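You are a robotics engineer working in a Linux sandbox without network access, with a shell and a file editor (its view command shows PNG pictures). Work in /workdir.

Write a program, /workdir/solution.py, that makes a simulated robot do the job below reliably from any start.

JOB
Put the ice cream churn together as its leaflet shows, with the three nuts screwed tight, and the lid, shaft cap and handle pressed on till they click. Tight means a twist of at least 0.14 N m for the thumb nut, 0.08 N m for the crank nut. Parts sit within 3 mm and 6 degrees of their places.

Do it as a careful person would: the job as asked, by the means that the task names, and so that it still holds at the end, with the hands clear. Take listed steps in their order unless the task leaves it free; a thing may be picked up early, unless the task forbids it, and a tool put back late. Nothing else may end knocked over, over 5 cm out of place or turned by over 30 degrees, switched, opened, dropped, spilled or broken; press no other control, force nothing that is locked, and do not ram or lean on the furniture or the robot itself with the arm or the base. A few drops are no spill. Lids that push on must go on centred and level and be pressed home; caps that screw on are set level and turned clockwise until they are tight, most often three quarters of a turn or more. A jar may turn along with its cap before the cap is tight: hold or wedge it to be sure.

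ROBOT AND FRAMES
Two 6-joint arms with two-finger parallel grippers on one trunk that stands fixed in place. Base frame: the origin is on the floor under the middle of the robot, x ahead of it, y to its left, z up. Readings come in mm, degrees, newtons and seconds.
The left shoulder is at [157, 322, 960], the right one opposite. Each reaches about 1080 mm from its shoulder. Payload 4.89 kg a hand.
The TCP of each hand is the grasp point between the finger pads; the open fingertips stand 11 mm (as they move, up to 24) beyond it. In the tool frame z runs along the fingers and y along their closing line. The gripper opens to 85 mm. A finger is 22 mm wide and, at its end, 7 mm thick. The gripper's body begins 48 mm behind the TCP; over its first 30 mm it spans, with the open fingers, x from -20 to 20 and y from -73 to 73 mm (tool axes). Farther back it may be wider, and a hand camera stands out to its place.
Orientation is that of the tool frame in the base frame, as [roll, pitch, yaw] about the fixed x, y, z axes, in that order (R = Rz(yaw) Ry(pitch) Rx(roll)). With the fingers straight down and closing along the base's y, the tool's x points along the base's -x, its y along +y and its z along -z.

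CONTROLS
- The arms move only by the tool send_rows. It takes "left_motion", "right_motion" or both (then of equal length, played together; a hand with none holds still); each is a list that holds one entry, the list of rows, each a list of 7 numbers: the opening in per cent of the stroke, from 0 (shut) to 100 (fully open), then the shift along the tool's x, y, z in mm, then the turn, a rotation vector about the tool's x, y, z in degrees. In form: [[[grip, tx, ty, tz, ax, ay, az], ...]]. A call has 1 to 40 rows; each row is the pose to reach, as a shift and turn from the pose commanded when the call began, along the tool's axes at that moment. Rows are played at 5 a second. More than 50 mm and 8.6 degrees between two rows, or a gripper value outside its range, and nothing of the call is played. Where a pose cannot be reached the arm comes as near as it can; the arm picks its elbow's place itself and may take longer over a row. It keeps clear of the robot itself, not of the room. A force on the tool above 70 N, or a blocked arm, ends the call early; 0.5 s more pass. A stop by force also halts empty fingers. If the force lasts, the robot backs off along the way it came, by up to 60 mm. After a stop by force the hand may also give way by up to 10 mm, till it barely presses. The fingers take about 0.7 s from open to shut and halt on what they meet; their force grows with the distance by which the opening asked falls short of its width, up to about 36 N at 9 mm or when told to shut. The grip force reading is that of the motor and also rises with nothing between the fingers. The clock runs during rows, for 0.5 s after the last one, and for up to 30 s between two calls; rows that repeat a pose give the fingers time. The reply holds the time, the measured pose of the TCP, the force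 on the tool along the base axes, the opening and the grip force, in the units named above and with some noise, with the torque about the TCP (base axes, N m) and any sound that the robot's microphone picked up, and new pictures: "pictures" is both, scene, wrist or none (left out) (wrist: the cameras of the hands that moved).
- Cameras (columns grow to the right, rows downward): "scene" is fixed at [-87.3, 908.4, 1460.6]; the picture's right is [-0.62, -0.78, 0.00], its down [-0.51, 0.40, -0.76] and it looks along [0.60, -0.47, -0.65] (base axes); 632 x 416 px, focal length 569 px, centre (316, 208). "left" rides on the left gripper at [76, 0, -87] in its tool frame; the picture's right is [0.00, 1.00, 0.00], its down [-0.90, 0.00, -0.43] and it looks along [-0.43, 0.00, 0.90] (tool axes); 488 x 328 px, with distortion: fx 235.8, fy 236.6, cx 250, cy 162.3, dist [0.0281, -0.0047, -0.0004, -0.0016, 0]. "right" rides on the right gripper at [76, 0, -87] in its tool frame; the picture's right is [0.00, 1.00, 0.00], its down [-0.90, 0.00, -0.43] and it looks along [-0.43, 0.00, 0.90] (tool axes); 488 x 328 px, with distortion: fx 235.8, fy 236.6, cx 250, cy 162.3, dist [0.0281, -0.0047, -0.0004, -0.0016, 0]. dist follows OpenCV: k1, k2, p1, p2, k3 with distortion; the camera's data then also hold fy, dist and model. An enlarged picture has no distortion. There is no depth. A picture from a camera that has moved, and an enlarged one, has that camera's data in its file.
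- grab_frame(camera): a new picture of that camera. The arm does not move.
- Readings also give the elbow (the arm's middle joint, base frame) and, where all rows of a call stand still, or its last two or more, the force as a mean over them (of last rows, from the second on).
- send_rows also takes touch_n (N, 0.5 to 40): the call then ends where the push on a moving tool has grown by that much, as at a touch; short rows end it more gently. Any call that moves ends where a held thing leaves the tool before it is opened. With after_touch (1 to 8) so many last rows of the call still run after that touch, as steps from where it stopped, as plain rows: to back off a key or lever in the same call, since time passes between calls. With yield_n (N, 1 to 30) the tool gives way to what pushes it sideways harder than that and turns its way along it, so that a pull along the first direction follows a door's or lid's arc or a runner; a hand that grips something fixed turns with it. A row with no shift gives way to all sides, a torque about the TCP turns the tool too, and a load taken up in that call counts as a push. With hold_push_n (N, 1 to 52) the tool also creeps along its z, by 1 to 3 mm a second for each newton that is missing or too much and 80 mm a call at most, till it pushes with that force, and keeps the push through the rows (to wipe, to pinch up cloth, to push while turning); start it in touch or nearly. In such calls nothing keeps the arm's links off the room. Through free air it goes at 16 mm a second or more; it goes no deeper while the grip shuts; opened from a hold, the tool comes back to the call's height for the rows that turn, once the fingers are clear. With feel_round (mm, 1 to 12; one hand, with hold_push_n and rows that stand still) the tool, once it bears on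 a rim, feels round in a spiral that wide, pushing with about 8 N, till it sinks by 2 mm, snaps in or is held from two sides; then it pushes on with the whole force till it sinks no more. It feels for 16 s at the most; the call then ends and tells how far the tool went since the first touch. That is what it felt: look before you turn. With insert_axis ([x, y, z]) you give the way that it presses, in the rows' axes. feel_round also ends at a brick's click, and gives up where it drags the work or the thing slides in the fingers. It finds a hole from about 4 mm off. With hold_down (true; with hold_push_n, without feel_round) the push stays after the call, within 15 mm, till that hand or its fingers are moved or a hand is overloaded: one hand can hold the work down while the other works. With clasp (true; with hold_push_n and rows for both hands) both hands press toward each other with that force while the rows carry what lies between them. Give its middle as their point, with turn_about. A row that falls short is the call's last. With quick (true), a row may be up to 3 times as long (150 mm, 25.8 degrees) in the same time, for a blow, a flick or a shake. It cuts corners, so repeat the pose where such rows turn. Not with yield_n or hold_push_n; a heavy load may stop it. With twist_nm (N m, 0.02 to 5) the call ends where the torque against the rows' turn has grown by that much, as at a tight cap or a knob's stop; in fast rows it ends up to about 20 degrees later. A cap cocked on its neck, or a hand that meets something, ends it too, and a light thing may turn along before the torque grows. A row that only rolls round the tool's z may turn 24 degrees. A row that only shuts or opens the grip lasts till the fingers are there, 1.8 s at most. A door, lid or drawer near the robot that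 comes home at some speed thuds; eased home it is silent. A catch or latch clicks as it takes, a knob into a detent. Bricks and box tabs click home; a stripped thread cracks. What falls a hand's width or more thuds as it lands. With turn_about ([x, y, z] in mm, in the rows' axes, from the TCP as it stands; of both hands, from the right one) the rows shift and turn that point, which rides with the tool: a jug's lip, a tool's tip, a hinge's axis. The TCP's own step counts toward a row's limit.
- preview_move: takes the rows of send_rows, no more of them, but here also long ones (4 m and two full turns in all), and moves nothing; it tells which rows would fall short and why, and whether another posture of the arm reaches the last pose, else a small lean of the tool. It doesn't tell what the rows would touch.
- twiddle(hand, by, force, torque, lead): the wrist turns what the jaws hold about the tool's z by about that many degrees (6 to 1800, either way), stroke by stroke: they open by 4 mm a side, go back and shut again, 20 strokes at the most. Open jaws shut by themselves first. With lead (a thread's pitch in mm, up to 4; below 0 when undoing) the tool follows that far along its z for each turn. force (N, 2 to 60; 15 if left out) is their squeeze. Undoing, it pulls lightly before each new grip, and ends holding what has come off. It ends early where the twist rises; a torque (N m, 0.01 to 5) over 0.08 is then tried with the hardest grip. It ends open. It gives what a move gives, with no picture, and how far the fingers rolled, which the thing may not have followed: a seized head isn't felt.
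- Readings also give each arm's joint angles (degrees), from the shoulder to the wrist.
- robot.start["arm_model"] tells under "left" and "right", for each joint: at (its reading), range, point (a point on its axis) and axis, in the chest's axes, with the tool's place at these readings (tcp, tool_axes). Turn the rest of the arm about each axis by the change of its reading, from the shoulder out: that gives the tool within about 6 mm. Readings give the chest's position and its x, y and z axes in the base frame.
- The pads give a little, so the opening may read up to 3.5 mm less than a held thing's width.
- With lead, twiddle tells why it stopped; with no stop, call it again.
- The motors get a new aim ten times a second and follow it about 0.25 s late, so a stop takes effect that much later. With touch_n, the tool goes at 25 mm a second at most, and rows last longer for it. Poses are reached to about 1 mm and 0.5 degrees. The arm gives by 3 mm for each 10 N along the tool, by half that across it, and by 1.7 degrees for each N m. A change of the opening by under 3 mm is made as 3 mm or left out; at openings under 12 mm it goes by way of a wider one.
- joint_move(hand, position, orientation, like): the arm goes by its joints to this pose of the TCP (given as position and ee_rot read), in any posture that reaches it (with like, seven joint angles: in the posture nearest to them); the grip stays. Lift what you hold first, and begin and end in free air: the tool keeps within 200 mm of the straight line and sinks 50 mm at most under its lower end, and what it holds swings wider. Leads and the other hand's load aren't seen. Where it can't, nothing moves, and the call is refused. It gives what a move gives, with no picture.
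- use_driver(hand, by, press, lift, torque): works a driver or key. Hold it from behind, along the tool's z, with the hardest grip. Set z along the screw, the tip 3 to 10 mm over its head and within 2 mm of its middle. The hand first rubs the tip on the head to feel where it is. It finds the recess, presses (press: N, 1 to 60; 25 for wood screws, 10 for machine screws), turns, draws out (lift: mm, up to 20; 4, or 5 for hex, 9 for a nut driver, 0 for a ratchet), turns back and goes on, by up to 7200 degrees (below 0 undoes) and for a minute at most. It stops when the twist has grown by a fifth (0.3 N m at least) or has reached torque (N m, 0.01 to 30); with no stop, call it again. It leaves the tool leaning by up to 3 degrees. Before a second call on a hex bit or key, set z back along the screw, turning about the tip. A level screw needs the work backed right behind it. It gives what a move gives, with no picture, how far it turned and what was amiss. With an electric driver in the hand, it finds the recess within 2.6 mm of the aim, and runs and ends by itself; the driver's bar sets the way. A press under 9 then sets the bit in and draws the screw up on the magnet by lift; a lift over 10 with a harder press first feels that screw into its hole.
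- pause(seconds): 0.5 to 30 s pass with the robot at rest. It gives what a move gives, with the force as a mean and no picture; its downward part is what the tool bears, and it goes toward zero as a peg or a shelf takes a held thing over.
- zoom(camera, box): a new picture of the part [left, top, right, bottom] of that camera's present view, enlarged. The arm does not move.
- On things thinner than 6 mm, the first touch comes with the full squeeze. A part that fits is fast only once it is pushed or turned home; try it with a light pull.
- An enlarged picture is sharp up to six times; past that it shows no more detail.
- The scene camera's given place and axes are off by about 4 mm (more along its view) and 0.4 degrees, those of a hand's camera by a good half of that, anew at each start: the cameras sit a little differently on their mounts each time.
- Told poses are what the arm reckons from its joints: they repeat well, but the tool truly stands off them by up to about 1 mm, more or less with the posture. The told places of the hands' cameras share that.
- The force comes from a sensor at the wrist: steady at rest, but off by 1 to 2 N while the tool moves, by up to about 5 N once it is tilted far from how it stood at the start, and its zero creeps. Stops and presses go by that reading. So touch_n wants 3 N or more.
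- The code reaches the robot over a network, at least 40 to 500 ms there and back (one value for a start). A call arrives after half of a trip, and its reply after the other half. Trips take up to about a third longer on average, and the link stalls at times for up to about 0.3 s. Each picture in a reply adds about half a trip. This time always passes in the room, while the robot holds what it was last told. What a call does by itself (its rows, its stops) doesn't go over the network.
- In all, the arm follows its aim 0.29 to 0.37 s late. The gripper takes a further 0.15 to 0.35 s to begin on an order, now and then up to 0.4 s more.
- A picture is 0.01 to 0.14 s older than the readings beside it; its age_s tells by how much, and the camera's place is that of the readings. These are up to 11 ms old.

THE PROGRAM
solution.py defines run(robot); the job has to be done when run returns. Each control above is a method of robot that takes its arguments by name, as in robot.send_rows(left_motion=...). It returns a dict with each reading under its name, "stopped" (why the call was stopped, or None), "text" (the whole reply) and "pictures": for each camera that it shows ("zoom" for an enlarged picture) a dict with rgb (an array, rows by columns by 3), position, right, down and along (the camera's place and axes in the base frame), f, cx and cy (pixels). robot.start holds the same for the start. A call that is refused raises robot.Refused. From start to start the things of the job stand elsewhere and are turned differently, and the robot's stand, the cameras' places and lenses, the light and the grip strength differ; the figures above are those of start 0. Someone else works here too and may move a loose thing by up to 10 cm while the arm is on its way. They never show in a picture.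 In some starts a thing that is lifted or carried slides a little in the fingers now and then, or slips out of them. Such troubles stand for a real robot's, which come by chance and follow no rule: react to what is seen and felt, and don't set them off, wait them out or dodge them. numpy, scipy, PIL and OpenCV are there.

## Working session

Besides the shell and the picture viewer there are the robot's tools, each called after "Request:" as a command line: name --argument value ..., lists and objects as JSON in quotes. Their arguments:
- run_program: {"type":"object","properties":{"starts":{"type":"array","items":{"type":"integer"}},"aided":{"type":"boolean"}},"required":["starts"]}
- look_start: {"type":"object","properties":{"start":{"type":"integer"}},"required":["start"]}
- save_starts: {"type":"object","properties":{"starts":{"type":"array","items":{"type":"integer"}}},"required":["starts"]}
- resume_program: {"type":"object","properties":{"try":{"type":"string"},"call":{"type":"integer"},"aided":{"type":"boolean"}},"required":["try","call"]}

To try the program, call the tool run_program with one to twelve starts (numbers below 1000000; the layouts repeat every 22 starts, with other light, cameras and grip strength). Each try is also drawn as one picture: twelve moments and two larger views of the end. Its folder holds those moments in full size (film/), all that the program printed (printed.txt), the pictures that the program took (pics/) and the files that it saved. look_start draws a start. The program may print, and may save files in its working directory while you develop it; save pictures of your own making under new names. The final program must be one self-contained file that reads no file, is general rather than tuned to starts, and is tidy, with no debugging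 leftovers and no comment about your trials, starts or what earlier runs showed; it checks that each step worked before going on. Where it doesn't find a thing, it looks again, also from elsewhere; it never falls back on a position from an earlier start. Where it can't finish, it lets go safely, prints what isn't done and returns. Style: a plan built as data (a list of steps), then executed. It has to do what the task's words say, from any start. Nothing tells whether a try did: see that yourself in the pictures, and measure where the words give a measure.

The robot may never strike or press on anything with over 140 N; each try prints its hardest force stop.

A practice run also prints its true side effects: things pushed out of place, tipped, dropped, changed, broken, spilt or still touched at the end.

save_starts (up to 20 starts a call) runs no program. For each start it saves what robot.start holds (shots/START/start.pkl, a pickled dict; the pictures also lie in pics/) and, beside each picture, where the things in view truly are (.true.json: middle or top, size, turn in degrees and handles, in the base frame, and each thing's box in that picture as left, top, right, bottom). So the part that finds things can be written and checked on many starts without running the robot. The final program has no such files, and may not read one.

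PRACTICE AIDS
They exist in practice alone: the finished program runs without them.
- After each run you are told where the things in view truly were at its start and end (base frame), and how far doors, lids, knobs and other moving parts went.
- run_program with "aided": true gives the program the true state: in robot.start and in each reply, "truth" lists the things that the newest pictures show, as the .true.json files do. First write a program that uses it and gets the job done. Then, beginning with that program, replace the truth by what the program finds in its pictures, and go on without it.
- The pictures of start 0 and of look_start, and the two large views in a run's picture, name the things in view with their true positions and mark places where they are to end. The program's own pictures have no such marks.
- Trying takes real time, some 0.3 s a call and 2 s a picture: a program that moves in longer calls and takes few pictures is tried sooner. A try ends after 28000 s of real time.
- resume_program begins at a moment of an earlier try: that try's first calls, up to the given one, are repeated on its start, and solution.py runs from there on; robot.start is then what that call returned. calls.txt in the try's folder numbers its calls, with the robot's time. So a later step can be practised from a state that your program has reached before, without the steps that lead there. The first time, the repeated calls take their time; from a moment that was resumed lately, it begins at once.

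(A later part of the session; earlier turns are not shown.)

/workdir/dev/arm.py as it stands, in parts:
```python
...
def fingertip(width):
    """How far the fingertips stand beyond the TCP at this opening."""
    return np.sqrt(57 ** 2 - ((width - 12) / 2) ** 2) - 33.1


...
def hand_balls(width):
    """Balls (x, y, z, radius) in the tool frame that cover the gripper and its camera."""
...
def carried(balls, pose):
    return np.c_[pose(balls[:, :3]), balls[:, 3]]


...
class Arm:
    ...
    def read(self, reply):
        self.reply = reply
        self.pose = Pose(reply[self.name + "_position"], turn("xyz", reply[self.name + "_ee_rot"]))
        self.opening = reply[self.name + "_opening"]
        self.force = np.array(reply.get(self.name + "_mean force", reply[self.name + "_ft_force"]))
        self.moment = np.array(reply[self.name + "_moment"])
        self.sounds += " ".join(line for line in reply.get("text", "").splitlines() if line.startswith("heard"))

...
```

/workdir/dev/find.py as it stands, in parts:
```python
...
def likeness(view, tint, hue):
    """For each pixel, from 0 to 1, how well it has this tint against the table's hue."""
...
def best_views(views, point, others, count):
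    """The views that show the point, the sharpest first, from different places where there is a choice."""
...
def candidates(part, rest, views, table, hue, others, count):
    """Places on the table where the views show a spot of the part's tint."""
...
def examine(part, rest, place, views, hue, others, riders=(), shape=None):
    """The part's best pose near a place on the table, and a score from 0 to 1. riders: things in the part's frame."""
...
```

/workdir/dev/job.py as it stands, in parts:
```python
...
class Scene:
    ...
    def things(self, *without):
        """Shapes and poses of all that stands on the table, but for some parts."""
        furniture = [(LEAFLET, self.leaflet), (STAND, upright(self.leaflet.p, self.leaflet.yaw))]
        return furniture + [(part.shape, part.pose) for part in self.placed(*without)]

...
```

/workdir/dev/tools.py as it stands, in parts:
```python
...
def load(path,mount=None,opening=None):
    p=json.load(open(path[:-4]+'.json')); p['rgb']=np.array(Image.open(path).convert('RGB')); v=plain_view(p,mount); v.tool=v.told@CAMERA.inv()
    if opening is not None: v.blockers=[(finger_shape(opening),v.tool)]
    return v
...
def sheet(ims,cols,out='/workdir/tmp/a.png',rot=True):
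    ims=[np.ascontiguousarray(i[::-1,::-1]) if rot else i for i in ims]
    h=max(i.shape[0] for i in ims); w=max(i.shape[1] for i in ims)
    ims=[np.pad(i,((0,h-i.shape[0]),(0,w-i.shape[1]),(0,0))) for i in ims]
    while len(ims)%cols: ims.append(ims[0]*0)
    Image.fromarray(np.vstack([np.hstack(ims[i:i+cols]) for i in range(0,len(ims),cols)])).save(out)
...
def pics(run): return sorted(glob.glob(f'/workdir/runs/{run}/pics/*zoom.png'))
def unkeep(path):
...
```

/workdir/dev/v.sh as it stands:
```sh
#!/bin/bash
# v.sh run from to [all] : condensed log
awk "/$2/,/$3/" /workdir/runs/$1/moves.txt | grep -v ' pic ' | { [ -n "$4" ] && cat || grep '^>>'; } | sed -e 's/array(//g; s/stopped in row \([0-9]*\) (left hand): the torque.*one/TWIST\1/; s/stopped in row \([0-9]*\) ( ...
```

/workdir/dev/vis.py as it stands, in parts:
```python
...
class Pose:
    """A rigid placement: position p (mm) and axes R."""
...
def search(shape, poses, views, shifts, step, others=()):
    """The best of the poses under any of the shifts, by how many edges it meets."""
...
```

```bash
cd /workdir; W=170 dev/v.sh 024_start11 '===== mount the first' 'xxxx' | grep -v 'review\|colour\|hold \|bring\|measure tub' | head -42
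```

```text
===== mount the first thumb nut call 225 real 679 cpu 113
shunt first thumb nut 180.00 20.50 15 140 40.00 -> 90.00 True 50.00
measure first thumb nut 0.71 [832.67 -13.53 754.01] 3.89 179.54 moved [ 1.73 -0.34 0.4 ] 3.89 TRUE[832, -13, 747] y108 t0 z740.0
take first thumb nut 19.70 [0.24 0.48 0.02] 140 TRUE[832, -13, 747] y99 t1 z740.0
shunt first thumb nut 90.00 20.50 15.00 50 40.00 -> 0.00 True 50.00
measure first thumb nut 0.54 [824.37 265.24 749.41] 6.73 89.60 moved [-0.05 -0.17 -0.55] -3.27 TRUE[823, 273, 750] y-173 t90 z736.0
take first thumb nut 19.00 [-0.77 -0.03 0.21] 50 TRUE[823, 273, 750] y-173 t90 z736.0
measure first thumb nut 0.77 [823.62 268.8 740.84] -5.00 0.00 moved [ 0.4 -3.4 1.11] -0.00 TRUE[823, 269, 747] y-103 t180 z740.0
take first thumb nut 20.70 [ 0.31 -0.26 0.22] 0 TRUE[823, 269, 747] y-104 t180 z740.0
insert first thumb nut 0 4 -6.18 [ 0.1 0.9 -0.1] TRUE[755, 121, 895] y-114 t179 z888.0
TROUBLE the first thumb nut has missed its seat
measure first thumb nut 0.62 [738.8 271.35 740.36] -0.00 0.00 moved [ 0.43 -1.01 0.63] -0.00 TRUE[738, 272, 747] y-99 t180 z740.0
take first thumb nut 20.70 [0.1 0.81 0.5 ] 0 TRUE[738, 271, 747] y-100 t180 z740.0
insert first thumb nut 0 4 4.65 [ 0.9 1. -0.9] TRUE[756, 120, 906] y-116 t177 z899.0
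insert first thumb nut 0 10 -4.55 [0.3 3.1 0.6] TRUE[756, 120, 897] y-116 t176 z889.0
TROUBLE the first thumb nut has missed its seat
measure first thumb nut 0.71 [738.3 271.59 740.3 ] moved [-0.07 -0.77 0.57] 0.00 TRUE[738, 272, 747] y-101 t179 z740.0
take first thumb nut 20.40 [ 0.15 0.29 -0.34] 0 TRUE[738, 271, 747] y-102 t179 z740.0
insert first thumb nut 0 4 5.26 [ 0.4 0.1 -0.2] TRUE[757, 120, 907] y-118 t178 z899.0
insert first thumb nut 0 10 -4.84 [0.3 3.2 1.8] TRUE[756, 120, 897] y-130 t172 z888.0
TROUBLE the first thumb nut has missed its seat
measure first thumb nut 0.69 [738.47 271.13 740.44] moved [ 0.11 -1.23 0.72] 0.00 TRUE[738, 272, 747] y-115 t178 z740.0
take first thumb nut 19.70 [ 0.62 -0.47 -0.28] 0 TRUE[738, 271, 747] y-114 t180 z740.0
insert first thumb nut 0 4 5.45 [-0.1 -0.1 0.7] TRUE[758, 119, 907] y-129 t179 z900.0
insert first thumb nut 0 10 5.25 [0.4 0.3 0.6] TRUE[757, 119, 907] y-129 t179 z900.0
insert first thumb nut 1 4 5.45 [0.7 0.4 0.6] TRUE[758, 118, 907] y-129 t179 z900.0
insert first thumb nut 1 10 5.25 [0.5 0.5 0.4] TRUE[758, 118, 907] y-129 t178 z900.0
insert first thumb nut 2 4 5.15 [0.5 0.3 0.6] TRUE[758, 120, 907] y-129 t178 z899.0
insert first thumb nut 2 10 4.65 [ 0.3 0.7 -0.4] TRUE[758, 120, 907] y-128 t176 z899.0
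insert first thumb nut 3 4 -5.65 [-0.5 0.3 -1. ] TRUE[756, 120, 896] y-128 t176 z888.0
TROUBLE the first thumb nut has missed its seat
measure first thumb nut 0.70 [738.77 271.36 740.77] -0.00 0.00 moved [ 0.4 -1. 1.05] -0.00 TRUE[739, 272, 748] y-113 t175 z740.0
take first thumb nut 19.00 [ 0.23 -0.14 0.09] 0 TRUE[738, 271, 747] y-113 t180 z740.0
insert first thumb nut 0 4 5.40 [0.9 0.8 0.7] TRUE[757, 119, 907] y-128 t179 z900.0
insert first thumb nut 0 10 5.20 [ 0.9 0.4 -0.4] TRUE[757, 119, 907] y-128 t178 z899.0
insert first thumb nut 1 4 5.00 [-0.1 1. 0.8] TRUE[758, 119, 907] y-128 t178 z899.0
insert first thumb nut 1 10 4.80 [-0.1 0.3 0.5] TRUE[758, 119, 907] y-128 t176 z899.0
insert first thumb nut 2 4 4.10 [-0.6 0.7 0.1] TRUE[757, 121, 906] y-128 t176 z898.0
insert first thumb nut 2 10 -5.50 [-0.8 0.9 0.7] TRUE[757, 121, 897] y-128 t176 z889.0
TROUBLE the first thumb nut has missed its seat
measure first thumb nut 0.77 [739.1 270.95 740.71] -0.00 0.00 moved [ 0.73 -1.41 0.99] -0.00 TRUE[739, 272, 747] y-113 t180 z740.0
take first thumb nut 19.00 [ 0.96 0.25 -0.06] 0 TRUE[739, 270, 747] y-113 t179 z740.0
```

```bash
cd /workdir; W=170 dev/v.sh 024_start8 '===== mount the first' '===== mount the second' | grep  'shunt\|take\|insert\|DROP\|scrut\|offset\|sweep' | head -30; W=170 dev/v.sh 024_start8 '===== mount the first' '===== mount the second' | grep  'stroke\|tighten' | tail -4
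```

```text
shunt first thumb nut 180.00 20.50 195 140 40.00 -> 90.00 True 50.00
take first thumb nut 19.60 [ 0.42 0.39 -0.59] 140 TRUE[436, 558, 747] y-19 t1 z740.0
shunt first thumb nut 90.00 20.50 195.00 70 20.00 -> 20.00 False 50.00
take first thumb nut 19.20 [-0.42 -0.25 -0.66] 70 TRUE[428, 648, 750] y-70 t90 z736.0
scrutinise first thumb nut 0.67 3 [425.4 648.37 747.09] 0.55 TRUE[428, 646, 751] y-9 t159 z740.0
take first thumb nut 20.70 [-0.99 0.12 0.14] 0 TRUE[427, 649, 747] y-6 t180 z740.0
DROP first thumb nut [131.08 -51.44 174.05]
scrutinise first thumb nut 0.79 3 [507.9 613.65 747.02] 0.51 TRUE[510, 613, 747] y27 t0 z740.0
shunt first thumb nut 0.51 20.50 30 -20 19.56 -> 0.00 True 20.00
take first thumb nut 20.70 [ 0.04 -0.31 0.39] -20 TRUE[509, 613, 747] y27 t0 z740.0
take first thumb nut 20.70 [-0.11 0.18 0.29] 0 TRUE[428, 647, 747] y49 t0 z740.0
insert first thumb nut 0 4 3.46 [0.5 0.1 0.2] TRUE[531, 539, 905] y28 t0 z898.0
insert first thumb nut 0 10 0.76 [ 0. -0.2 2.1] TRUE[531, 539, 902] y28 t0 z895.0
sweep -100 30 7.30
offset first thumb nut 0.80 [0.15 0.36 0.66] 0.24
tighten -33.86 [0.5 0.1 0.6] [-0.04 0.09 0.15] 0.03 0.08
tighten -35.24 [0.4 0.3 0.8] [-0.06 0.07 0.19] 0.03 0.13
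tighten -36.94 [-0.2 -0.2 1. ] [-0.09 0.07 0.24] 0.03 0.16
tighten -38.34 [0.2 0.1 0.6] [-0.03 0.02 0.31] 0.03 0.22
```

```bash
cd /workdir; cat > tmp/q.py <<'E'
import re,glob,cv2,numpy as np
def grab(run,name,want,n):
    L=open(f'/workdir/runs/{run}/moves.txt').read().split('\n'); out=[]
    for i,l in enumerate(L):
        if l.startswith('>> measure '+name) and re.search(r' t(%s) z740'%want,l):
            k=int(L[i+1].split()[-1]); f=glob.glob(f'/workdir/runs/{run}/fit_{k:03d}_*')[0]; out.append(f)
    return out[:n]
for nm in('first thumb nut','large gear'):
    for w in('0|1','179|180'):
        print(nm,w,grab('024_start11',nm,w,2),grab('024_start5',nm,w,1))
E
python3 tmp/q.py; W=150 dev/v.sh 024_start11 '===== mount the large' '===== mount the shaft' | grep 'shunt\|take\|insert\|DROP\|scrut\|offset\|rival' | head -30;  W=150 dev/v.sh 024_start5 '===== mount the large' '===== mount the shaft' | grep 'take\|insert\|DROP\|scrut\|offset' | tail -4
```

```text
first thumb nut 0|1 ['/workdir/runs/024_start11/fit_041_first_thumb_nut.jpg'] ['/workdir/runs/024_start5/fit_036_first_thumb_nut.jpg']
first thumb nut 179|180 ['/workdir/runs/024_start11/fit_047_first_thumb_nut.jpg', '/workdir/runs/024_start11/fit_053_first_thumb_nut.jpg'] ['/workdir/runs/024_start5/fit_042_first_thumb_nut.jpg']
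large gear 0|1 ['/workdir/runs/024_start11/fit_117_large_gear.jpg', '/workdir/runs/024_start11/fit_131_large_gear.jpg'] ['/workdir/runs/024_start5/fit_092_large_gear.jpg']
large gear 179|180 ['/workdir/runs/024_start11/fit_125_large_gear.jpg'] ['/workdir/runs/024_start5/fit_111_large_gear.jpg']
shunt large gear 180.00 48.70 230 -130 50.00 -> 90.00 True 40.00
take large gear 49.00 [-0.31 0.65 0.35] -130 TRUE[780, 200, 745] y5 t0 z740.0
shunt large gear 90.00 48.70 230 -30 60.00 -> 0.00 True 30.00
take large gear 49.00 [ 0.1 -0.18 -0.11] -30 TRUE[781, 272, 765] y30 t90 z730.0
take large gear 49.00 [ 0.31 -0.74 -0.32] 0 TRUE[778, 271, 745] y-40 t180 z740.0
DROP large gear [-92.26 133.07 124.56]
scrutinise large gear 0.75 3 [546.75 84.56 744.78] 0.11 TRUE[778, 271, 759] y-40 t180 z754.0
take large gear 49.00 [-0.15 -0.06 0.06] 0 TRUE[546, 85, 745] y-48 t180 z740.0
DROP large gear [-59.25 91.59 239.98]
scrutinise large gear 0.71 3 [619.58 74.39 744.84] 0.34 TRUE[619, 75, 745] y-138 t0 z740.0
shunt large gear 0.34 48.70 30 -30 29.68 -> 0.00 True 30.00
take large gear 49.00 [0.57 0.71 0.21] -30 TRUE[618, 74, 745] y-138 t0 z740.0
take large gear 49.00 [0.33 0.5 0.32] 0 TRUE[461, -89, 745] y-160 t0 z740.0
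insert large gear 0 4 14.84 [ 0. -0.3 -0.8] TRUE[708, 62, 908] y-107 t0 z902.0
insert large gear 0 10 0.44 [-1.2 1.1 -0.3] TRUE[708, 62, 893] y-107 t0 z888.0
offset large gear 0.77 [ 0.2 -0.01 0.55] 0.06
scrutinise large gear 0.76 3 [667.58 213.62 745.32] 0.17 TRUE[669, 213, 745] y61 t180 z740.0
take large gear 49.00 [0.07 0.19 0.3 ] 0 TRUE[669, 213, 745] y61 t180 z740.0
insert large gear 0 4 0.36 [ 0. -0.6 0.8] TRUE[775, 56, 893] y76 t180 z888.0
offset large gear 0.81 [-0.12 0.64 0.11] 0.15
```

```bash
cd /workdir; cat > tmp/q.py <<'E'
exec(open('/workdir/dev/tools.py').read())
def raw(run,fitname):
    """the raw zoom pictures that a fit picture was drawn on"""
    im=cv2.imread(f'/workdir/runs/{run}/{fitname}')[:,:,::-1]; w=im.shape[1]//2; tgt=cv2.resize(im[::-1,w:][:,::-1].copy(),(40,27),interpolation=cv2.INTER_AREA).astype(float)
    best=min(pics(run)[:420],key=lambda p:np.abs(cv2.resize(np.array(Image.open(p).convert('RGB')),(40,27),interpolation=cv2.INTER_AREA)-tgt).mean())
    return np.array(Image.open(best).convert('RGB'))
ims=[raw(r,f) for r,f in (('024_start11','fit_041_first_thumb_nut.jpg'),('024_start11','fit_047_first_thumb_nut.jpg'),('024_start11','fit_053_first_thumb_nut.jpg'),('024_start5','fit_036_first_thumb_nut.jpg'),('024_start5','fit_042_first_thumb_nut.jpg'),('024_start5','fit_092_large_gear.jpg'),('024_start11','fit_131_large_gear.jpg'),('024_start11','fit_125_large_gear.jpg'),('024_start5','fit_111_large_gear.jpg'))]
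sheet(ims,3)
E
python3 tmp/q.py
```

```text
(no output)
```

View /workdir/tmp/a.png

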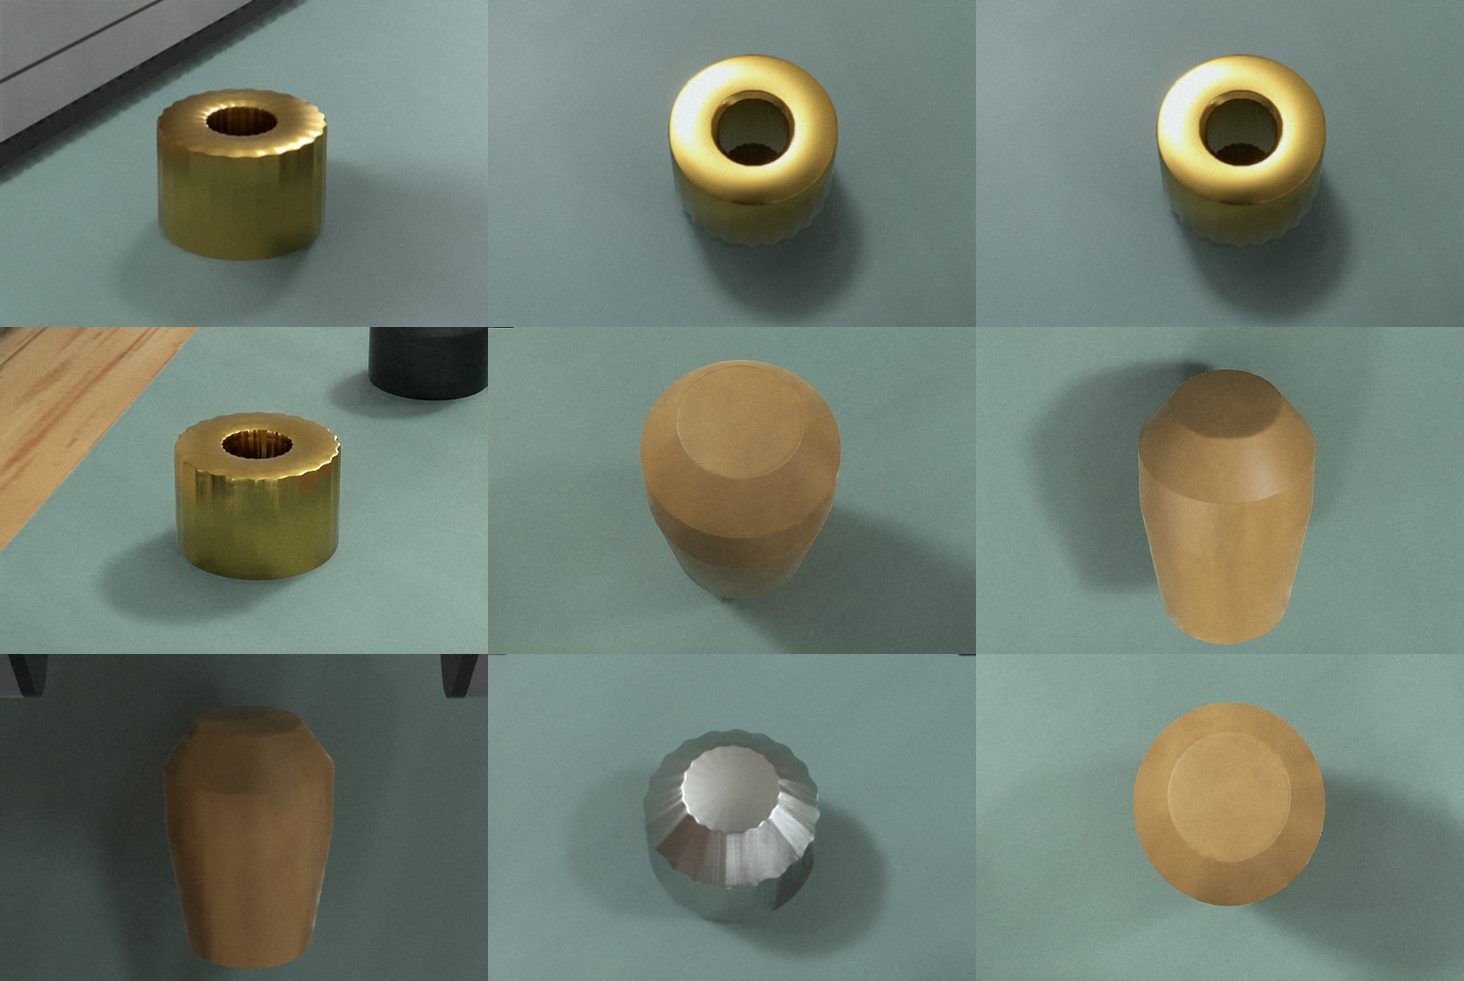

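```bash
cd /workdir/runs; python3 - <<'E'
import cv2,numpy as np
fs=['024_start11/fit_131_large_gear.jpg','024_start11/fit_125_large_gear.jpg','024_start5/fit_111_large_gear.jpg']
cv2.imwrite('/workdir/tmp/a.png',np.vstack([cv2.imread(f) for f in fs]))
E
ls 024_start11/pics | wc -l; ls 024_start11/pics | head -3;  ls 024_start11/pics | tail -2
```

```text
1356
000_left.json
000_left.png
000_right.json
995_zoom.json
995_zoom.png
```

View /workdir/tmp/a.png

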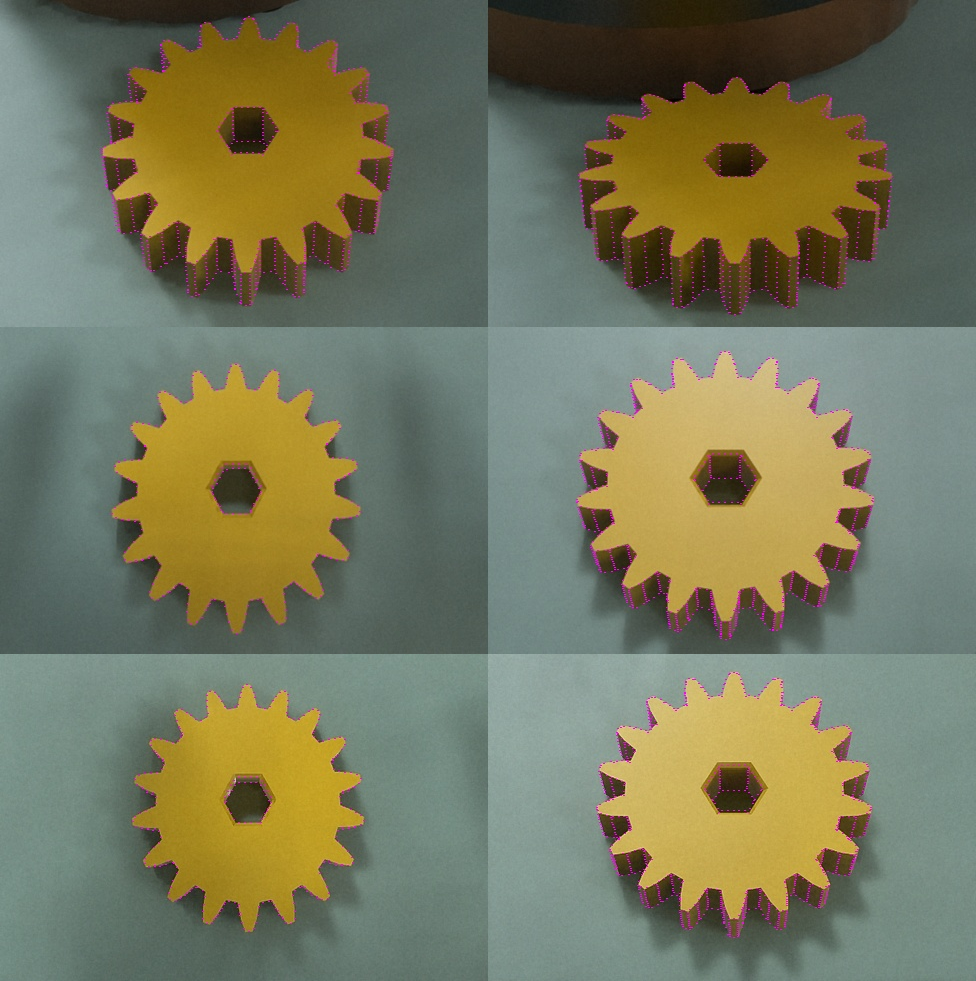

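```bash
cd /workdir; W=190 dev/v.sh 024_start5 '===== mount the handle' 'xxxx' | grep -v 'review\|colour\|hold \|bring\|measure tub' | head -22; echo; W=190 dev/v.sh 024_start8 '===== mount the small' 'xxxx' | grep -v 'review\|colour\|hold \|bring\|measure tub' | sed -n 4,26p; echo;  W=190 dev/v.sh 024_start10 '===== mount the dasher' 'xxxx' | grep -v 'review\|colour\|hold \|bring\|measure tub' | sed -n 4,16p
```

```text
===== mount the handle call 1104 real 3078 cpu 519
shunt handle 81.30 26 -270.00 -40 41.30 -> 0.00 True 40.00
measure handle 0.70 [ 653.55 -173.54 749.43] 103.05 81.74 moved [ 0.12 0.06 -0.49] -0.44 TRUE[650, -156, 752] y-155 t82 z732.0
take handle 25.20 [-0.63 -0.61 0.09] -40 TRUE[649, -157, 752] y-155 t82 z732.0
measure crank 0.16 [781.67 36.28 914.99] 53.90 3.26 moved [ 0.43 -1.26 0. ] 16.52 TRUE[814, 43, 926] y11 t5 z908.0
measure crank 0.98 [782.06 37.08 914.99] -57.48 2.83 moved [ 0.82 -0.46 0. ] -94.86 TRUE[814, 43, 926] y11 t5 z908.0
shunt handle 0.00 26 0 0 0.00 -> 0.00 True 0.00
measure handle 0.70 [ 630.19 -128.94 739.26] 60.00 0.00 moved [-0.71 0.46 -0.54] 0.00 TRUE[631, -129, 758] y-153 t0 z740.0
take handle 25.20 [0.36 0.2 0.37] 0 TRUE[631, -129, 759] y-153 t0 z740.0
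shunt handle 0.00 26 300 0 0.00 -> 0.00 True 0.00
measure handle 0.79 [ 630.47 -129. 740.36] 50.00 0.00 moved [-0.43 0.4 0.56] 0.00 TRUE[632, -129, 758] y-164 t0 z740.0
take handle 25.80 [ 0.35 -0.19 0.57] 0 TRUE[631, -129, 759] y-164 t0 z740.0
shunt handle 0.00 26 0 0 0.00 -> 0.00 True 0.00
measure handle 0.76 [ 630.71 -128.88 740.04] 50.00 0.00 moved [-0.19 0.52 0.24] 0.00 TRUE[632, -129, 758] y-163 t0 z740.0
take handle 25.50 [-0.4 -0.36 0.19] 0 TRUE[632, -129, 759] y-163 t0 z740.0
shunt handle 0.00 26 300 0 0.00 -> 0.00 True 0.00
measure handle 0.75 [ 630.04 -128.97 740.49] 50.00 0.00 moved [-0.86 0.43 0.68] 0.00 TRUE[631, -129, 758] y-163 t0 z740.0
take handle 25.80 [0.25 0.92 0.14] 0 TRUE[630, -129, 759] y-163 t0 z740.0
shunt handle 0.00 26 0 0 0.00 -> 0.00 True 0.00
measure handle 0.77 [ 630.27 -129.41 739.88] 50.00 0.00 moved [-0.63 -0.01 0.08] 0.00 TRUE[631, -130, 758] y-163 t0 z740.0
take handle 25.20 [-0.41 -0.12 0.15] 0 TRUE[631, -130, 759] y-163 t0 z740.0
shunt handle 0.00 26 300 0 0.00 -> 0.00 True 0.00

measure small gear 0.61 [618. 168. 740.68] 38.31 0.00 moved [ 0.99 -0.16 1.07] -1.57 TRUE[619, 167, 760] y-160 t0 z740.0
take small gear 16.30 [ 0.35 -0.51 -0.16] 0 TRUE[619, 167, 760] y-160 t0 z740.0
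DROP small gear [ 77.07 162.69 113.7 ]
TROUBLE the small gear slipped out of the fingers
scrutinise small gear 0.73 3 [553.45 341.56 751.57] 101.21 TRUE[555, 341, 752] y-146 t101 z730.0
shunt small gear 101.21 15 270 60 44.68 -> 0.00 True 60.00
measure small gear 0.79 [541.25 357.57 755.27] 69.50 101.72 moved [-0.25 0.52 -0.17] 0.82 TRUE[555, 341, 752] y-146 t101 z730.0
TROUBLE the fingers met something on their way to the small gear
scrutinise small gear 0.75 3 [553.61 341.75 751.89] 101.38 TRUE[555, 341, 752] y-146 t101 z730.0
shunt small gear 101.38 15 90 -50 54.03 -> 4.00 False 46.00
measure small gear 0.80 [542.07 356.99 755.78] 69.13 101.57 moved [ 0.38 -0.26 -0.05] 0.34 TRUE[555, 341, 752] y-146 t101 z730.0
TROUBLE the fingers met something on their way to the small gear
scrutinise small gear 0.71 3 [553.49 341.68 751.7 ] 101.28 TRUE[555, 341, 752] y-146 t101 z730.0
shunt small gear 101.28 18.90 72.05 -50 51.28 -> 8.00 False 42.00
measure small gear 0.52 [541.5 357.75 755.13] 68.49 101.87 moved [-0.04 0.58 -0.46] -0.28 TRUE[555, 341, 752] y-146 t101 z730.0
take small gear 24.40 [-0.31 0.26 0.29] -50 TRUE[554, 341, 752] y-145 t101 z730.0
TROUBLE the fingers missed the small gear
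scrutinise small gear 0.68 3 [553.01 341.2 751.58] 101.21 TRUE[554, 341, 752] y-145 t101 z730.0
shunt small gear 101.21 15 90 -80 27.66 -> 32.00 False 48.00
measure small gear 0.72 [541.09 356.63 755.26] 69.57 101.43 moved [ 0.27 0.12 -0.2 ] -0.04 TRUE[554, 341, 752] y-145 t101 z730.0
TROUBLE the fingers met something on their way to the small gear
scrutinise small gear 0.73 3 [553.02 341.24 751.34] 101.37 TRUE[554, 341, 752] y-145 t101 z730.0
shunt small gear 101.37 18.90 252.04 70 31.37 -> 16.00 False 54.00

take dasher 10.10 [-0.94 -0.08 -0.13] 0 TRUE[917, 216, 815] y170 t0 z740.0
DROP dasher [274.79 -44.47 132. ]
TROUBLE the dasher slipped out of the fingers
rival 0.23 [-0. -0.04 1. ] 0.21 [-0.01 0.02 -1. ] -0.05
rival 0.23 [-0. -0.04 1. ] 0.21 [ 0.77 -0.53 0.36] -0.01
scrutinise dasher 0.23 3 [675.77 0.42 816.21] 2.20 TRUE[780, 184, 775] y109 t90 z738.0
rival 0.17 [ 0.53 0.29 -0.8 ] 0.17 [0.59 0.76 0.29] -0.04
rival 0.17 [ 0.53 0.29 -0.8 ] 0.16 [-0.9 -0.29 0.33] -0.02
rival 0.17 [ 0.53 0.29 -0.8 ] 0.16 [0.3 0.9 0.32] -0.02
scrutinise dasher 0.17 3 [779.74 -11.86 854.4 ] 142.87 TRUE[780, 184, 775] y109 t90 z738.0
rival 0.21 [-0.28 -0.51 0.81] 0.20 [ 0.31 -0.02 0.95] 0.00
rival 0.21 [ 0.31 -0.02 0.95] 0.19 [-0.01 0.59 0.81] 0.00
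scrutinise dasher 0.21 3 [693.16 53.44 894.19] 36.19 TRUE[780, 184, 775] y109 t90 z738.0
```

```bash
cd /workdir; W=190 dev/v.sh 024_start11 '===== mount the second' '===== mount the large' | grep -v 'review\|colour\|hold \|bring\|measure tub' | tail -12; W=190 dev/v.sh 024_start8 '===== mount the dasher' '===== mount the lid' | grep  'offset\|TROU\|insert\|measure dasher'; grep -h 'DROP' runs/024_*/moves.txt | cut -c9- | tr -s ' ' | tr '\n' ';'
```

```text
TROUBLE the second thumb nut has missed its seat
measure second thumb nut 0.63 [ 525.32 -109.65 740.58] -40.00 0.00 moved [-0.2 -0.57 0.87] 0.00 TRUE[525, -109, 748] y-153 t175 z740.0
take second thumb nut 19.00 [-0.61 -0.07 0.88] 0 TRUE[524, -109, 747] y-153 t180 z740.0
insert second thumb nut 0 4 3.91 [-0.6 0.4 0.5] TRUE[657, 5, 907] y-143 t179 z900.0
insert second thumb nut 0 10 3.41 [-0.4 0.3 -0.3] TRUE[657, 5, 907] y-142 t177 z899.0
insert second thumb nut 1 4 3.41 [0.1 0.3 0.1] TRUE[659, 5, 907] y-143 t177 z899.0
insert second thumb nut 1 10 2.61 [ 0.4 0.3 -0.7] TRUE[659, 5, 907] y-143 t172 z898.0
measure second thumb nut 0.41 [656.5 6.24 895.92] -30.42 0.07 moved [-1.08 0.92 -0.37] 0.00 TRUE[656, 7, 895] y-125 t180 z888.0
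measure second thumb nut 0.34 [656.64 6.39 898.57] -30.42 0.21 moved [-0.94 1.08 -0.17] -0.00 TRUE[656, 7, 895] y-125 t180 z888.0
measure second thumb nut 0.34 [656.71 6.38 901.93] -30.42 0.16 moved [-0.88 1.06 0.74] -0.00 TRUE[656, 7, 895] y-125 t180 z888.0
offset second thumb nut 0.41 [-1.08 0.92 -0.37] 0.07
===== mount the large gear call 629 real 1838 cpu 269
measure dasher 0.73 [439.99 767.59 740.28] 106.62 0.00 moved [ 0.17 -1.25 0.84] 0.08 TRUE[437, 763, 814] y-43 t0 z740.0
insert dasher 0 4 0.25 [-0.5 -0.6 1.3] TRUE[599, 534, 831] y-75 t0 z756.0
measure dasher 0.79 [603.36 537.24 755.9 ] 74.92 0.29 moved [-1.55 2.08 -0.16] 0.12 TRUE[599, 535, 830] y-75 t0 z756.0
offset dasher 0.79 [-1.55 2.08 -0.16] 0.29
TROUBLE the dasher is not on its seat
measure dasher 0.80 [603.59 537.27 754.77] 75.00 0.26 moved [-1.61 2.07 -1.28] -0.18 TRUE[599, 535, 830] y-75 t0 z756.0
offset dasher 0.80 [-1.61 2.07 -1.28] 0.26
measure dasher 0.81 [603.8 537.05 755.48] 75.23 0.16 moved [ 0.21 -0.22 0.71] 0.24 TRUE[599, 535, 830] y-75 t0 z756.0
insert dasher 0 4 0.50 [-0.9 0. 1.7] TRUE[599, 533, 831] y-75 t0 z756.0
measure dasher 0.79 [604.11 535.06 756.16] 75.58 0.14 moved [-0.6 -0.49 0.22] 0.56 TRUE[599, 533, 830] y-74 t0 z756.0
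offset dasher 0.79 [-0.6 -0.49 0.22] 0.14
dasher [274.79 -44.47 132. ];lid [-119.47 108.76 165.28];bridge [ 31.57 137.38 179.04];second thumb nut [-135.26 -35.97 174.03];large gear [-92.26 133.07 124.56];large gear [-59.25 91.59 239.98];shaft cap [-45.98 66.31 205.12];small gear [-121.93 134.81 113.22];small gear [-120.86 136.91 113.14];crank [-90.07 163.24 112.37];crank [-129.78 -18.35 212.73];crank nut [-81.53 -60.18 212.63];crank nut [224.89 -80.51 125.42];handle [-149.34 127.55 154.8 ];first thumb nut [201.08 96.71 94.07];large gear [145.66 131.63 125.22];large gear [ 33.94 30.08 179.12];shaft cap [ 28.86 46.54 179.93];small gear [-62.58 159.28 113.38];crank [-184.06 95.16 60.23];crank [-72.46 25.7 212.45];crank nut [-96.2 133.63 167.07];crank nut [-33.08 180.94 167.12];lid [ 83.1 -219.03 180.45];first thumb nut [131.08 -51.44 174.05];large gear [ 95.98 -164.58 69.22];shaft cap [ -85.44 -162.5 165.97];shaft cap [ -83.53 -169.42 124.73];small gear [ 77.07 162.69 113.7 ];
```

```bash
cd /workdir; W=230 dev/v.sh 024_start8 '===== mount the small' 'xxxx' all | grep -B1 'met something' | grep '^#'; W=190 dev/v.sh 024_start5 '===== mount the small' '===== mount the handle' | grep 'measure crank \|measure small\|DROP\|=====\|take tub\|insert' | cut -c1-170 | tail -22; ls runs/024_start10/keep*
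```

```text
# 685 t 1217 l 12 {'touch_n': 5} p [561.3 320.8 769.7] r 153 e [-0.2 0.2 0.2] [-0.2 -0.4 0.1] F [-1.3 -1.3 1.6] M [ 0.06 -0.11 -0.17] w 33 32.9 stop12 touch
# 709 t 1267.4 l 11 {'touch_n': 5} p [564.5 318.3 768.2] r -19 e [-0.1 0.5 0.4] [-0.3 0.3 -0.3] F [-0.7 -1.3 0.6] M [ 0.13 -0.03 -0.19] w 33 33.3 stop11 touch
# 774 t 1389.4 l 11 {'touch_n': 5} p [556.9 326. 770.6] r -43 e [-0.1 0.1 0.2] [ 0.2 -0.1 0.1] F [-0.3 -0.6 2.1] M [-0.02 -0.01 0. ] w 33 32.9 stop11 touch
# 880 t 1578.5 l 12 {'touch_n': 5} p [555.9 327.9 770. ] r 133 e [0. 0.6 0.4] [-0. 0. 0.1] F [-0.3 -0.6 1.1] M [ 0.03 -0.06 -0.01] w 33 33.3 stop12 touch
measure crank 0.82 [563.74 -34.42 740.68] 49.07 0.10 moved [-0.02 0.02 0.53] -0.08 TRUE[585, -11, 753] y49 t0 z740.0
DROP crank [-72.46 25.7 212.45]
measure crank 0.81 [610.82 156.15 754.3 ] -145.61 89.86 moved [ 0.02 0.46 -0.05] 0.10 TRUE[578, 148, 752] y-146 t90 z735.0
measure small gear 0.79 [753.26 28.92 888.18] 174.45 0.01 moved [ 0.48 -0.2 -0.14] 2.83 TRUE[754, 28, 908] y-96 t0 z888.0
measure crank 0.84 [618.51 131.48 740.05] -173.39 0.00 moved [-0.43 1.2 0.26] 0.59 TRUE[588, 127, 753] y-173 t0 z740.0
insert crank 0 4 0.27 [-0.5 -0.3 0.5] TRUE[782, 42, 928] y25 t0 z914.0
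measure crank 0.88 [752.76 29.46 914.97] 24.76 3.32 moved [-0.91 1.02 0.67] -1.39 TRUE[783, 43, 926] y25 t5 z908.0
===== mount the crank nut call 915 real 2571 cpu 439
measure crank nut 0.54 [426.83 -23.32 740.33] -0.00 0.00 moved [0.28 0.49 0.56] 0.00 TRUE[428, -24, 748] y19 t0 z740.0
DROP crank nut [-96.2 133.63 167.07]
measure crank nut 0.78 [616.87 132.6 750.1 ] -157.65 85.61 moved [-0.37 -0.04 -0.09] -0.76 TRUE[612, 127, 751] y127 t86 z736.0
measure crank nut 0.58 [610.23 142.33 740.47] -121.34 0.00 moved [ 0.53 -4.05 0.67] 0.00 TRUE[611, 142, 748] y125 t0 z740.0
DROP crank nut [-33.08 180.94 167.12]
take tub 16.00 [-0.17 0.81 0.36] -55 TRUE[775, 55, 820] y-128 t0 z740.0
measure crank nut 0.60 [708.84 99.77 749.76] -80.13 85.66 moved [ 0.15 0.29 -0.65] -0.03 TRUE[715, 93, 751] y-140 t86 z736.0
measure crank nut 0.49 [637.03 131.4 749.88] -178.87 86.62 moved [ 0.02 1.13 -0.84] 51.13 TRUE[632, 126, 751] y129 t86 z736.0
measure crank nut 0.65 [632.75 126.4 740.14] -3.59 0.48 moved [-0.03 0.07 0.02] 0.00 TRUE[634, 126, 748] y138 t0 z740.0
insert crank nut 0 4 -0.44 [-0.3 0. 0.3] TRUE[782, 36, 943] y142 t0 z935.0
measure crank nut 0.67 [781.31 36.55 935.07] -0.16 0.15 moved [-0.3 0.28 1.18] -0.00 TRUE[782, 36, 943] y142 t0 z935.0
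measure crank nut 0.65 [781.3 36.54 935.2 ] -0.16 0.07 moved [-0.31 0.27 -0.44] -0.00 TRUE[782, 36, 943] y142 t0 z935.0
measure crank nut 0.65 [781.25 36.6 935.28] -0.16 0.08 moved [-0.36 0.33 -2.11] 0.00 TRUE[782, 36, 943] y142 t0 z935.0
===== mount the handle call 1104 real 3078 cpu 519
runs/024_start10/keep_0079_wide.pkl
runs/024_start10/keep_0094_wide.pkl
runs/024_start10/keep_0104_tub.pkl
runs/024_start10/keep_0110_close.pkl
runs/024_start10/keep_0116_close.pkl
runs/024_start10/keep_0122_close.pkl
runs/024_start10/keep_0137_wide.pkl
runs/024_start10/keep_0157_wide.pkl
runs/024_start10/keep_0167_tub.pkl
runs/024_start10/keep_0173_close.pkl
runs/024_start10/keep_0179_close.pkl
runs/024_start10/keep_0185_close.pkl
runs/024_start10/keep_0195_wide.pkl
```

```bash
cd /workdir; sed -i "s|^def pics(run).*|def pics(run): return sorted(glob.glob(f'/workdir/runs/{run}/pics/*zoom.png'),key=lambda p:int(os.path.basename(p).split('_')[0]))|" dev/tools.py; cat > tmp/q.py <<'E'
exec(open('/workdir/dev/tools.py').read())
f=sorted(glob.glob('/workdir/runs/024_start10/keep*wide.pkl'))[1]
s,vs,d=unkeep(f); part=s.parts['dasher']; P=np.array([780,184,775.])
bv=best_views(vs,P,s.things(),4); print(len(vs),len(bv))
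print([ (p.round()) for r in part.rests for p in candidates(part,r,vs,s.table,s.hue,s.things(),4)])
for r in part.rests: print(examine(part,r,np.array([780,184,740.]),vs,s.hue,s.things())[1])
sheet([v.rgb for v in bv]+[np.repeat((likeness(v,part.tint,s.hue)*255).astype(np.uint8)[...,None],3,2) for v in bv[:2]],3)
E
python3 tmp/q.py
```

```text
20 4
[array([799., 201., 740.]), array([765., 184., 740.]), array([835., 207., 740.]), array([731., 167., 740.]), array([807., 184., 740.]), array([729., 156., 740.])]
0.21154623643085257
0.25674731724847283
```

View /workdir/tmp/a.png

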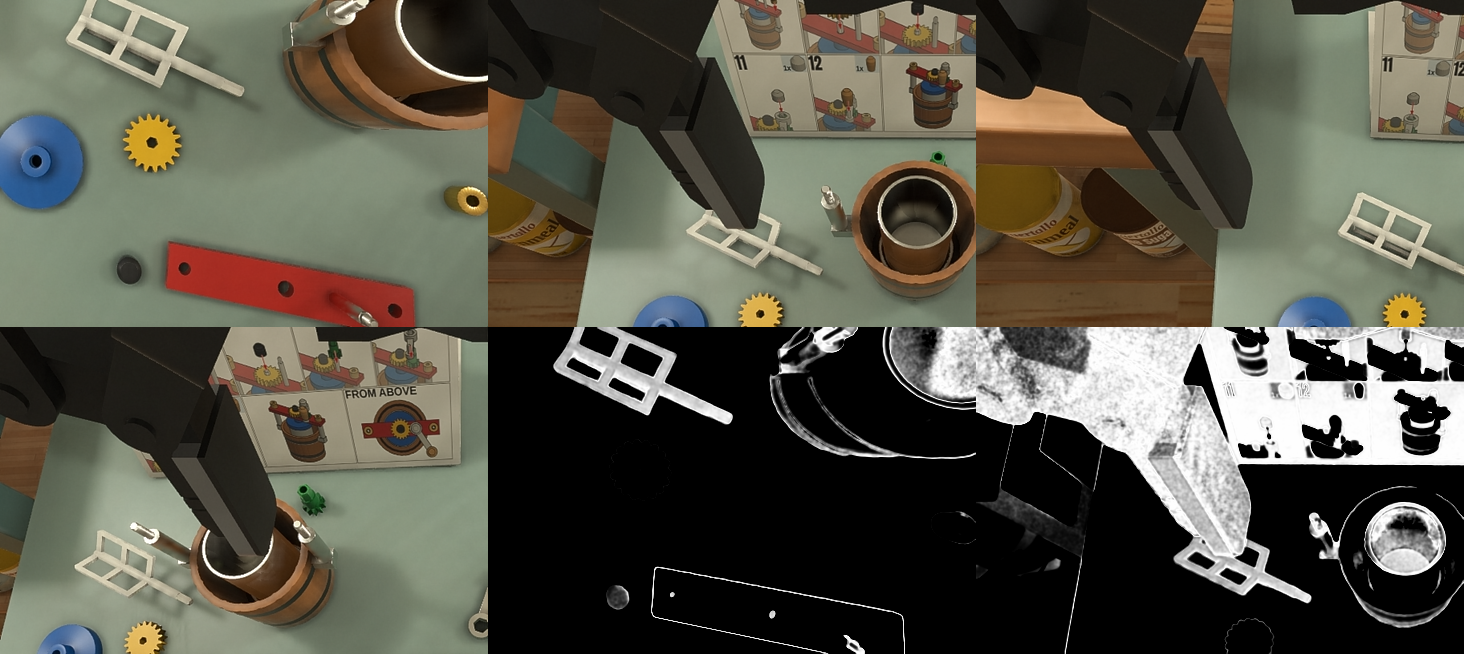

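```bash
cd /workdir; W=230 dev/v.sh 024_start8 '===== mount the small' 'xxxx' all | grep -B4 -A2 'met something' | grep '^#\|colour' | head -12; grep -n '^# 685 ' runs/024_start8/moves.txt; python3 - <<'E'
import cv2,glob,numpy as np,re
L=open('/workdir/runs/024_start8/moves.txt').read().split('\n')
ks=[int(L[i+1].split()[-1]) for i,l in enumerate(L) if l.startswith('>> measure small gear')]
cv2.imwrite('/workdir/tmp/a.png',np.vstack([cv2.imread(glob.glob(f'/workdir/runs/024_start8/fit_{k:03d}_*')[0]) for k in (ks[1],ks[2],ks[4])]))
E
```

```text
# 683 t 1212.4 l 2 {'quick': True} p [571.5 284.3 807.3] r 156 e [-0. -0.3 -0. ] [0.1 0.2 0. ] F [-0.9 -1.1 0.7] M [ 0.05 -0.1 -0.17] w 33 32.9 
colour 1.00
# 685 t 1217 l 12 {'touch_n': 5} p [561.3 320.8 769.7] r 153 e [-0.2 0.2 0.2] [-0.2 -0.4 0.1] F [-1.3 -1.3 1.6] M [ 0.06 -0.11 -0.17] w 33 32.9 stop12 touch
# 686 t 1218.3 l 2 p [569.6 290.1 801.9] r 156 e [-0.4 0.3 0.7] [ 0.2 -0.2 -0. ] F [-1.2 -1.2 0.7] M [ 0.06 -0.12 -0.19] w 33 32.9 
# 687 t 1220.3 l 1 p [569.7 290.1 801.6] r 156 e [ 0.1 0. -0.3] [ 0. -0. 0.1] F [-1.2 -1.1 0.8] M [ 0.02 -0.11 -0.17] w 85 85.1 
# 707 t 1263 l 2 {'quick': True} p [579. 278. 798.8] r -15 e [-0.1 -0.3 -0.1] [ 0.1 -0. 0.2] F [-1. -1.2 0.1] M [ 0.08 -0.06 -0.22] w 33 33.3 
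colour 1.00
# 709 t 1267.4 l 11 {'touch_n': 5} p [564.5 318.3 768.2] r -19 e [-0.1 0.5 0.4] [-0.3 0.3 -0.3] F [-0.7 -1.3 0.6] M [ 0.13 -0.03 -0.19] w 33 33.3 stop11 touch
# 710 t 1268.6 l 2 p [577.7 283.9 794.7] r -16 e [0.3 0.3 0.6] [-0.3 0.2 -0. ] F [-0.8 -0.9 0.1] M [ 0.06 -0.02 -0.17] w 33 33.3 
# 711 t 1270.4 l 1 p [577.7 283.8 794.7] r -15 e [ 0. -0.1 0. ] [-0. 0. 0.2] F [-0.5 -1. 0.2] M [ 0.06 -0.02 -0.15] w 85 85.1 
# 772 t 1385.1 l 2 {'quick': True} p [556.4 301.4 817.4] r -40 e [ 0.4 0.2 -0.6] [-0.2 -0.1 -0.2] F [ 0.3 -1.4 0.2] M [0.16 0.03 0.01] w 33 32.9 
colour 1.00
821:# 685 t 1217.0 l 12 {'touch_n': 5} p [561.3 320.8 769.7] r 153 e [-0.2  0.2  0.2] [-0.2 -0.4  0.1] F [-1.3 -1.3  1.6] M [ 0.06 -0.11 -0.17] w 33 32.9 stopped in row 12 (left hand): touch
```

View /workdir/tmp/a.png

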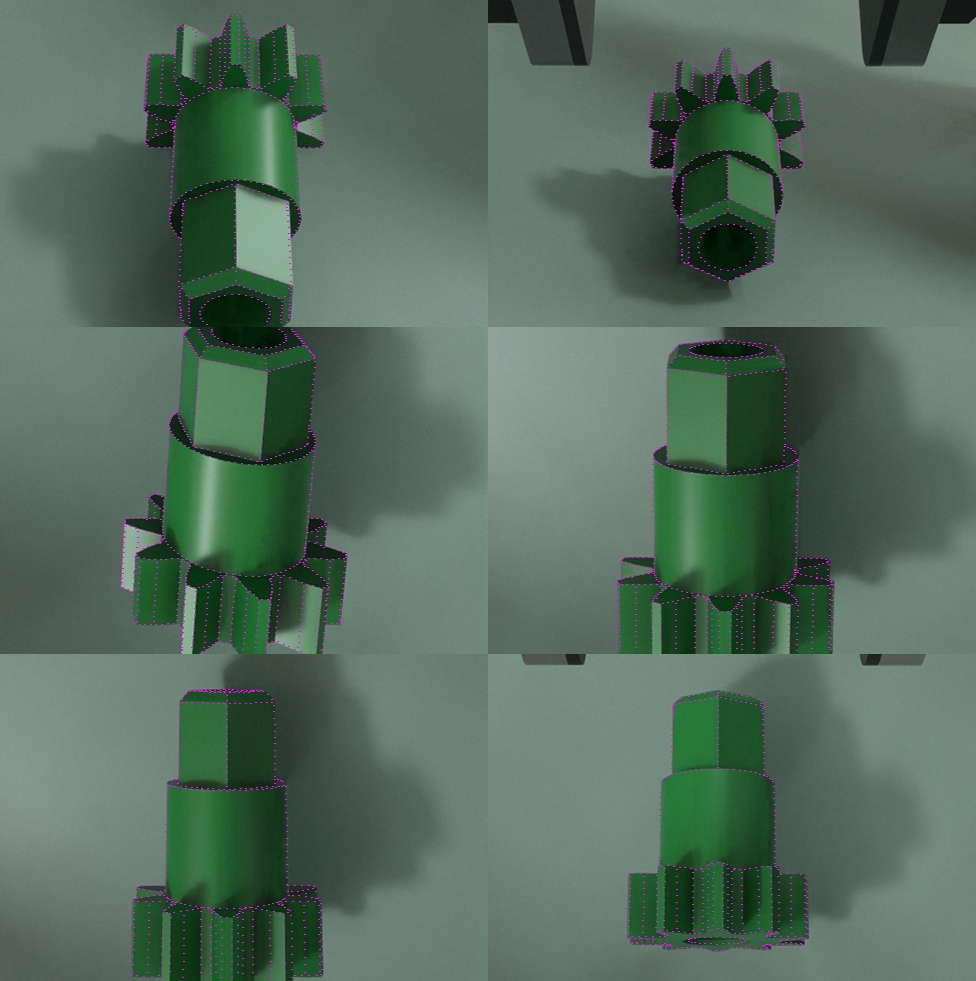

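```bash
cd /workdir; cat > tmp/q.py <<'E'
exec(open('/workdir/dev/tools.py').read())
calls=[l.split() for l in open('/workdir/runs/024_start8/calls.txt') if l[0].isdigit()]
zs=[int(c[0]) for c in calls if c[-1]=='zoom']; P=dict(zip(zs,pics('024_start8')))
print(len(zs),len(pics('024_start8')))
for n,p in ((684,[561.3,320.8,769.7]),(708,[564.5,318.3,768.2]),(773,[556.9,326,770.6]),(879,[555.9,327.9,770])):
    v=load(P[n]); T=Pose(p,v.tool.R); b=carried(hand_balls(33),T); g=b[:,2]-b[:,3]-740; k=np.argsort(g)[:3]
    tips=T([[x,y,fingertip(33)] for x in(-11,11) for y in(-24,-16.5,16.5,24)])
    print(n,v.tool.p,T.R[2],g[k],hand_balls(33)[k].tolist()[0],tips[:,2].min()-740)
E
python3 tmp/q.py; grep -h '^>> take ' runs/024_*/moves.txt runs/022_*/moves.txt | awk '{print}' | grep -v '] 0 TRUE' | wc -l; grep -c 'met something' runs/02[024]_*/moves.txt
```

```text
396 396
144
runs/020_start37/moves.txt:0
runs/020_start44/moves.txt:0
runs/020_start46/moves.txt:0
runs/020_start53/moves.txt:0
runs/022_start0/moves.txt:0
runs/022_start12/moves.txt:0
runs/022_start16/moves.txt:0
runs/022_start3/moves.txt:0
runs/024_start10/moves.txt:0
runs/024_start11/moves.txt:0
runs/024_start5/moves.txt:0
runs/024_start8/moves.txt:4Traceback (most recent call last):
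  File "/workdir/tmp/q.py", line 6, in <module>
    v=load(P[n]); T=Pose(p,v.tool.R); b=carried(hand_balls(33),T); g=b[:,2]-b[:,3]-740; k=np.argsort(g)[:3]
           ~^^^
KeyError: 684
```

```bash
cd /workdir; sed -i 's/v=load(P\[n\])/v=load(P[max(z for z in zs if z<=n)])/' tmp/q.py; python3 tmp/q.py; sed -n 683,688p runs/024_start8/calls.txt
```

```text
396 396
684 [570.43 283.92 807.06] [-0.64 -0.3  -0.71] [0.02 1.52 1.64] [10.0, 22.5, 21.924548190949295, 1.0] -0.7738628917079495
708 [578.44 277.33 798.63] [ 0.75  0.3  -0.58] [0.02 1.54 1.62] [-10.0, -22.5, 21.924548190949295, 1.0] -0.7780166124466632
773 [555.53 301.02 817.26] [ 0.35  0.3  -0.89] [-0.12  1.23  1.39] [-10.0, -22.5, 21.924548190949295, 1.0] -0.8067195692661926
879 [549.53 307.96 820.04] [-0.2  -0.3  -0.93] [-0.18  0.9   1.31] [10.0, 22.5, 21.924548190949295, 1.0] -0.7645958475657153
683 1212.6 s zoom
684 1217.0 s send_rows
685 1218.3 s send_rows
686 1220.3 s send_rows
687 1223.7 s send_rows
688 1223.9 s zoom
```

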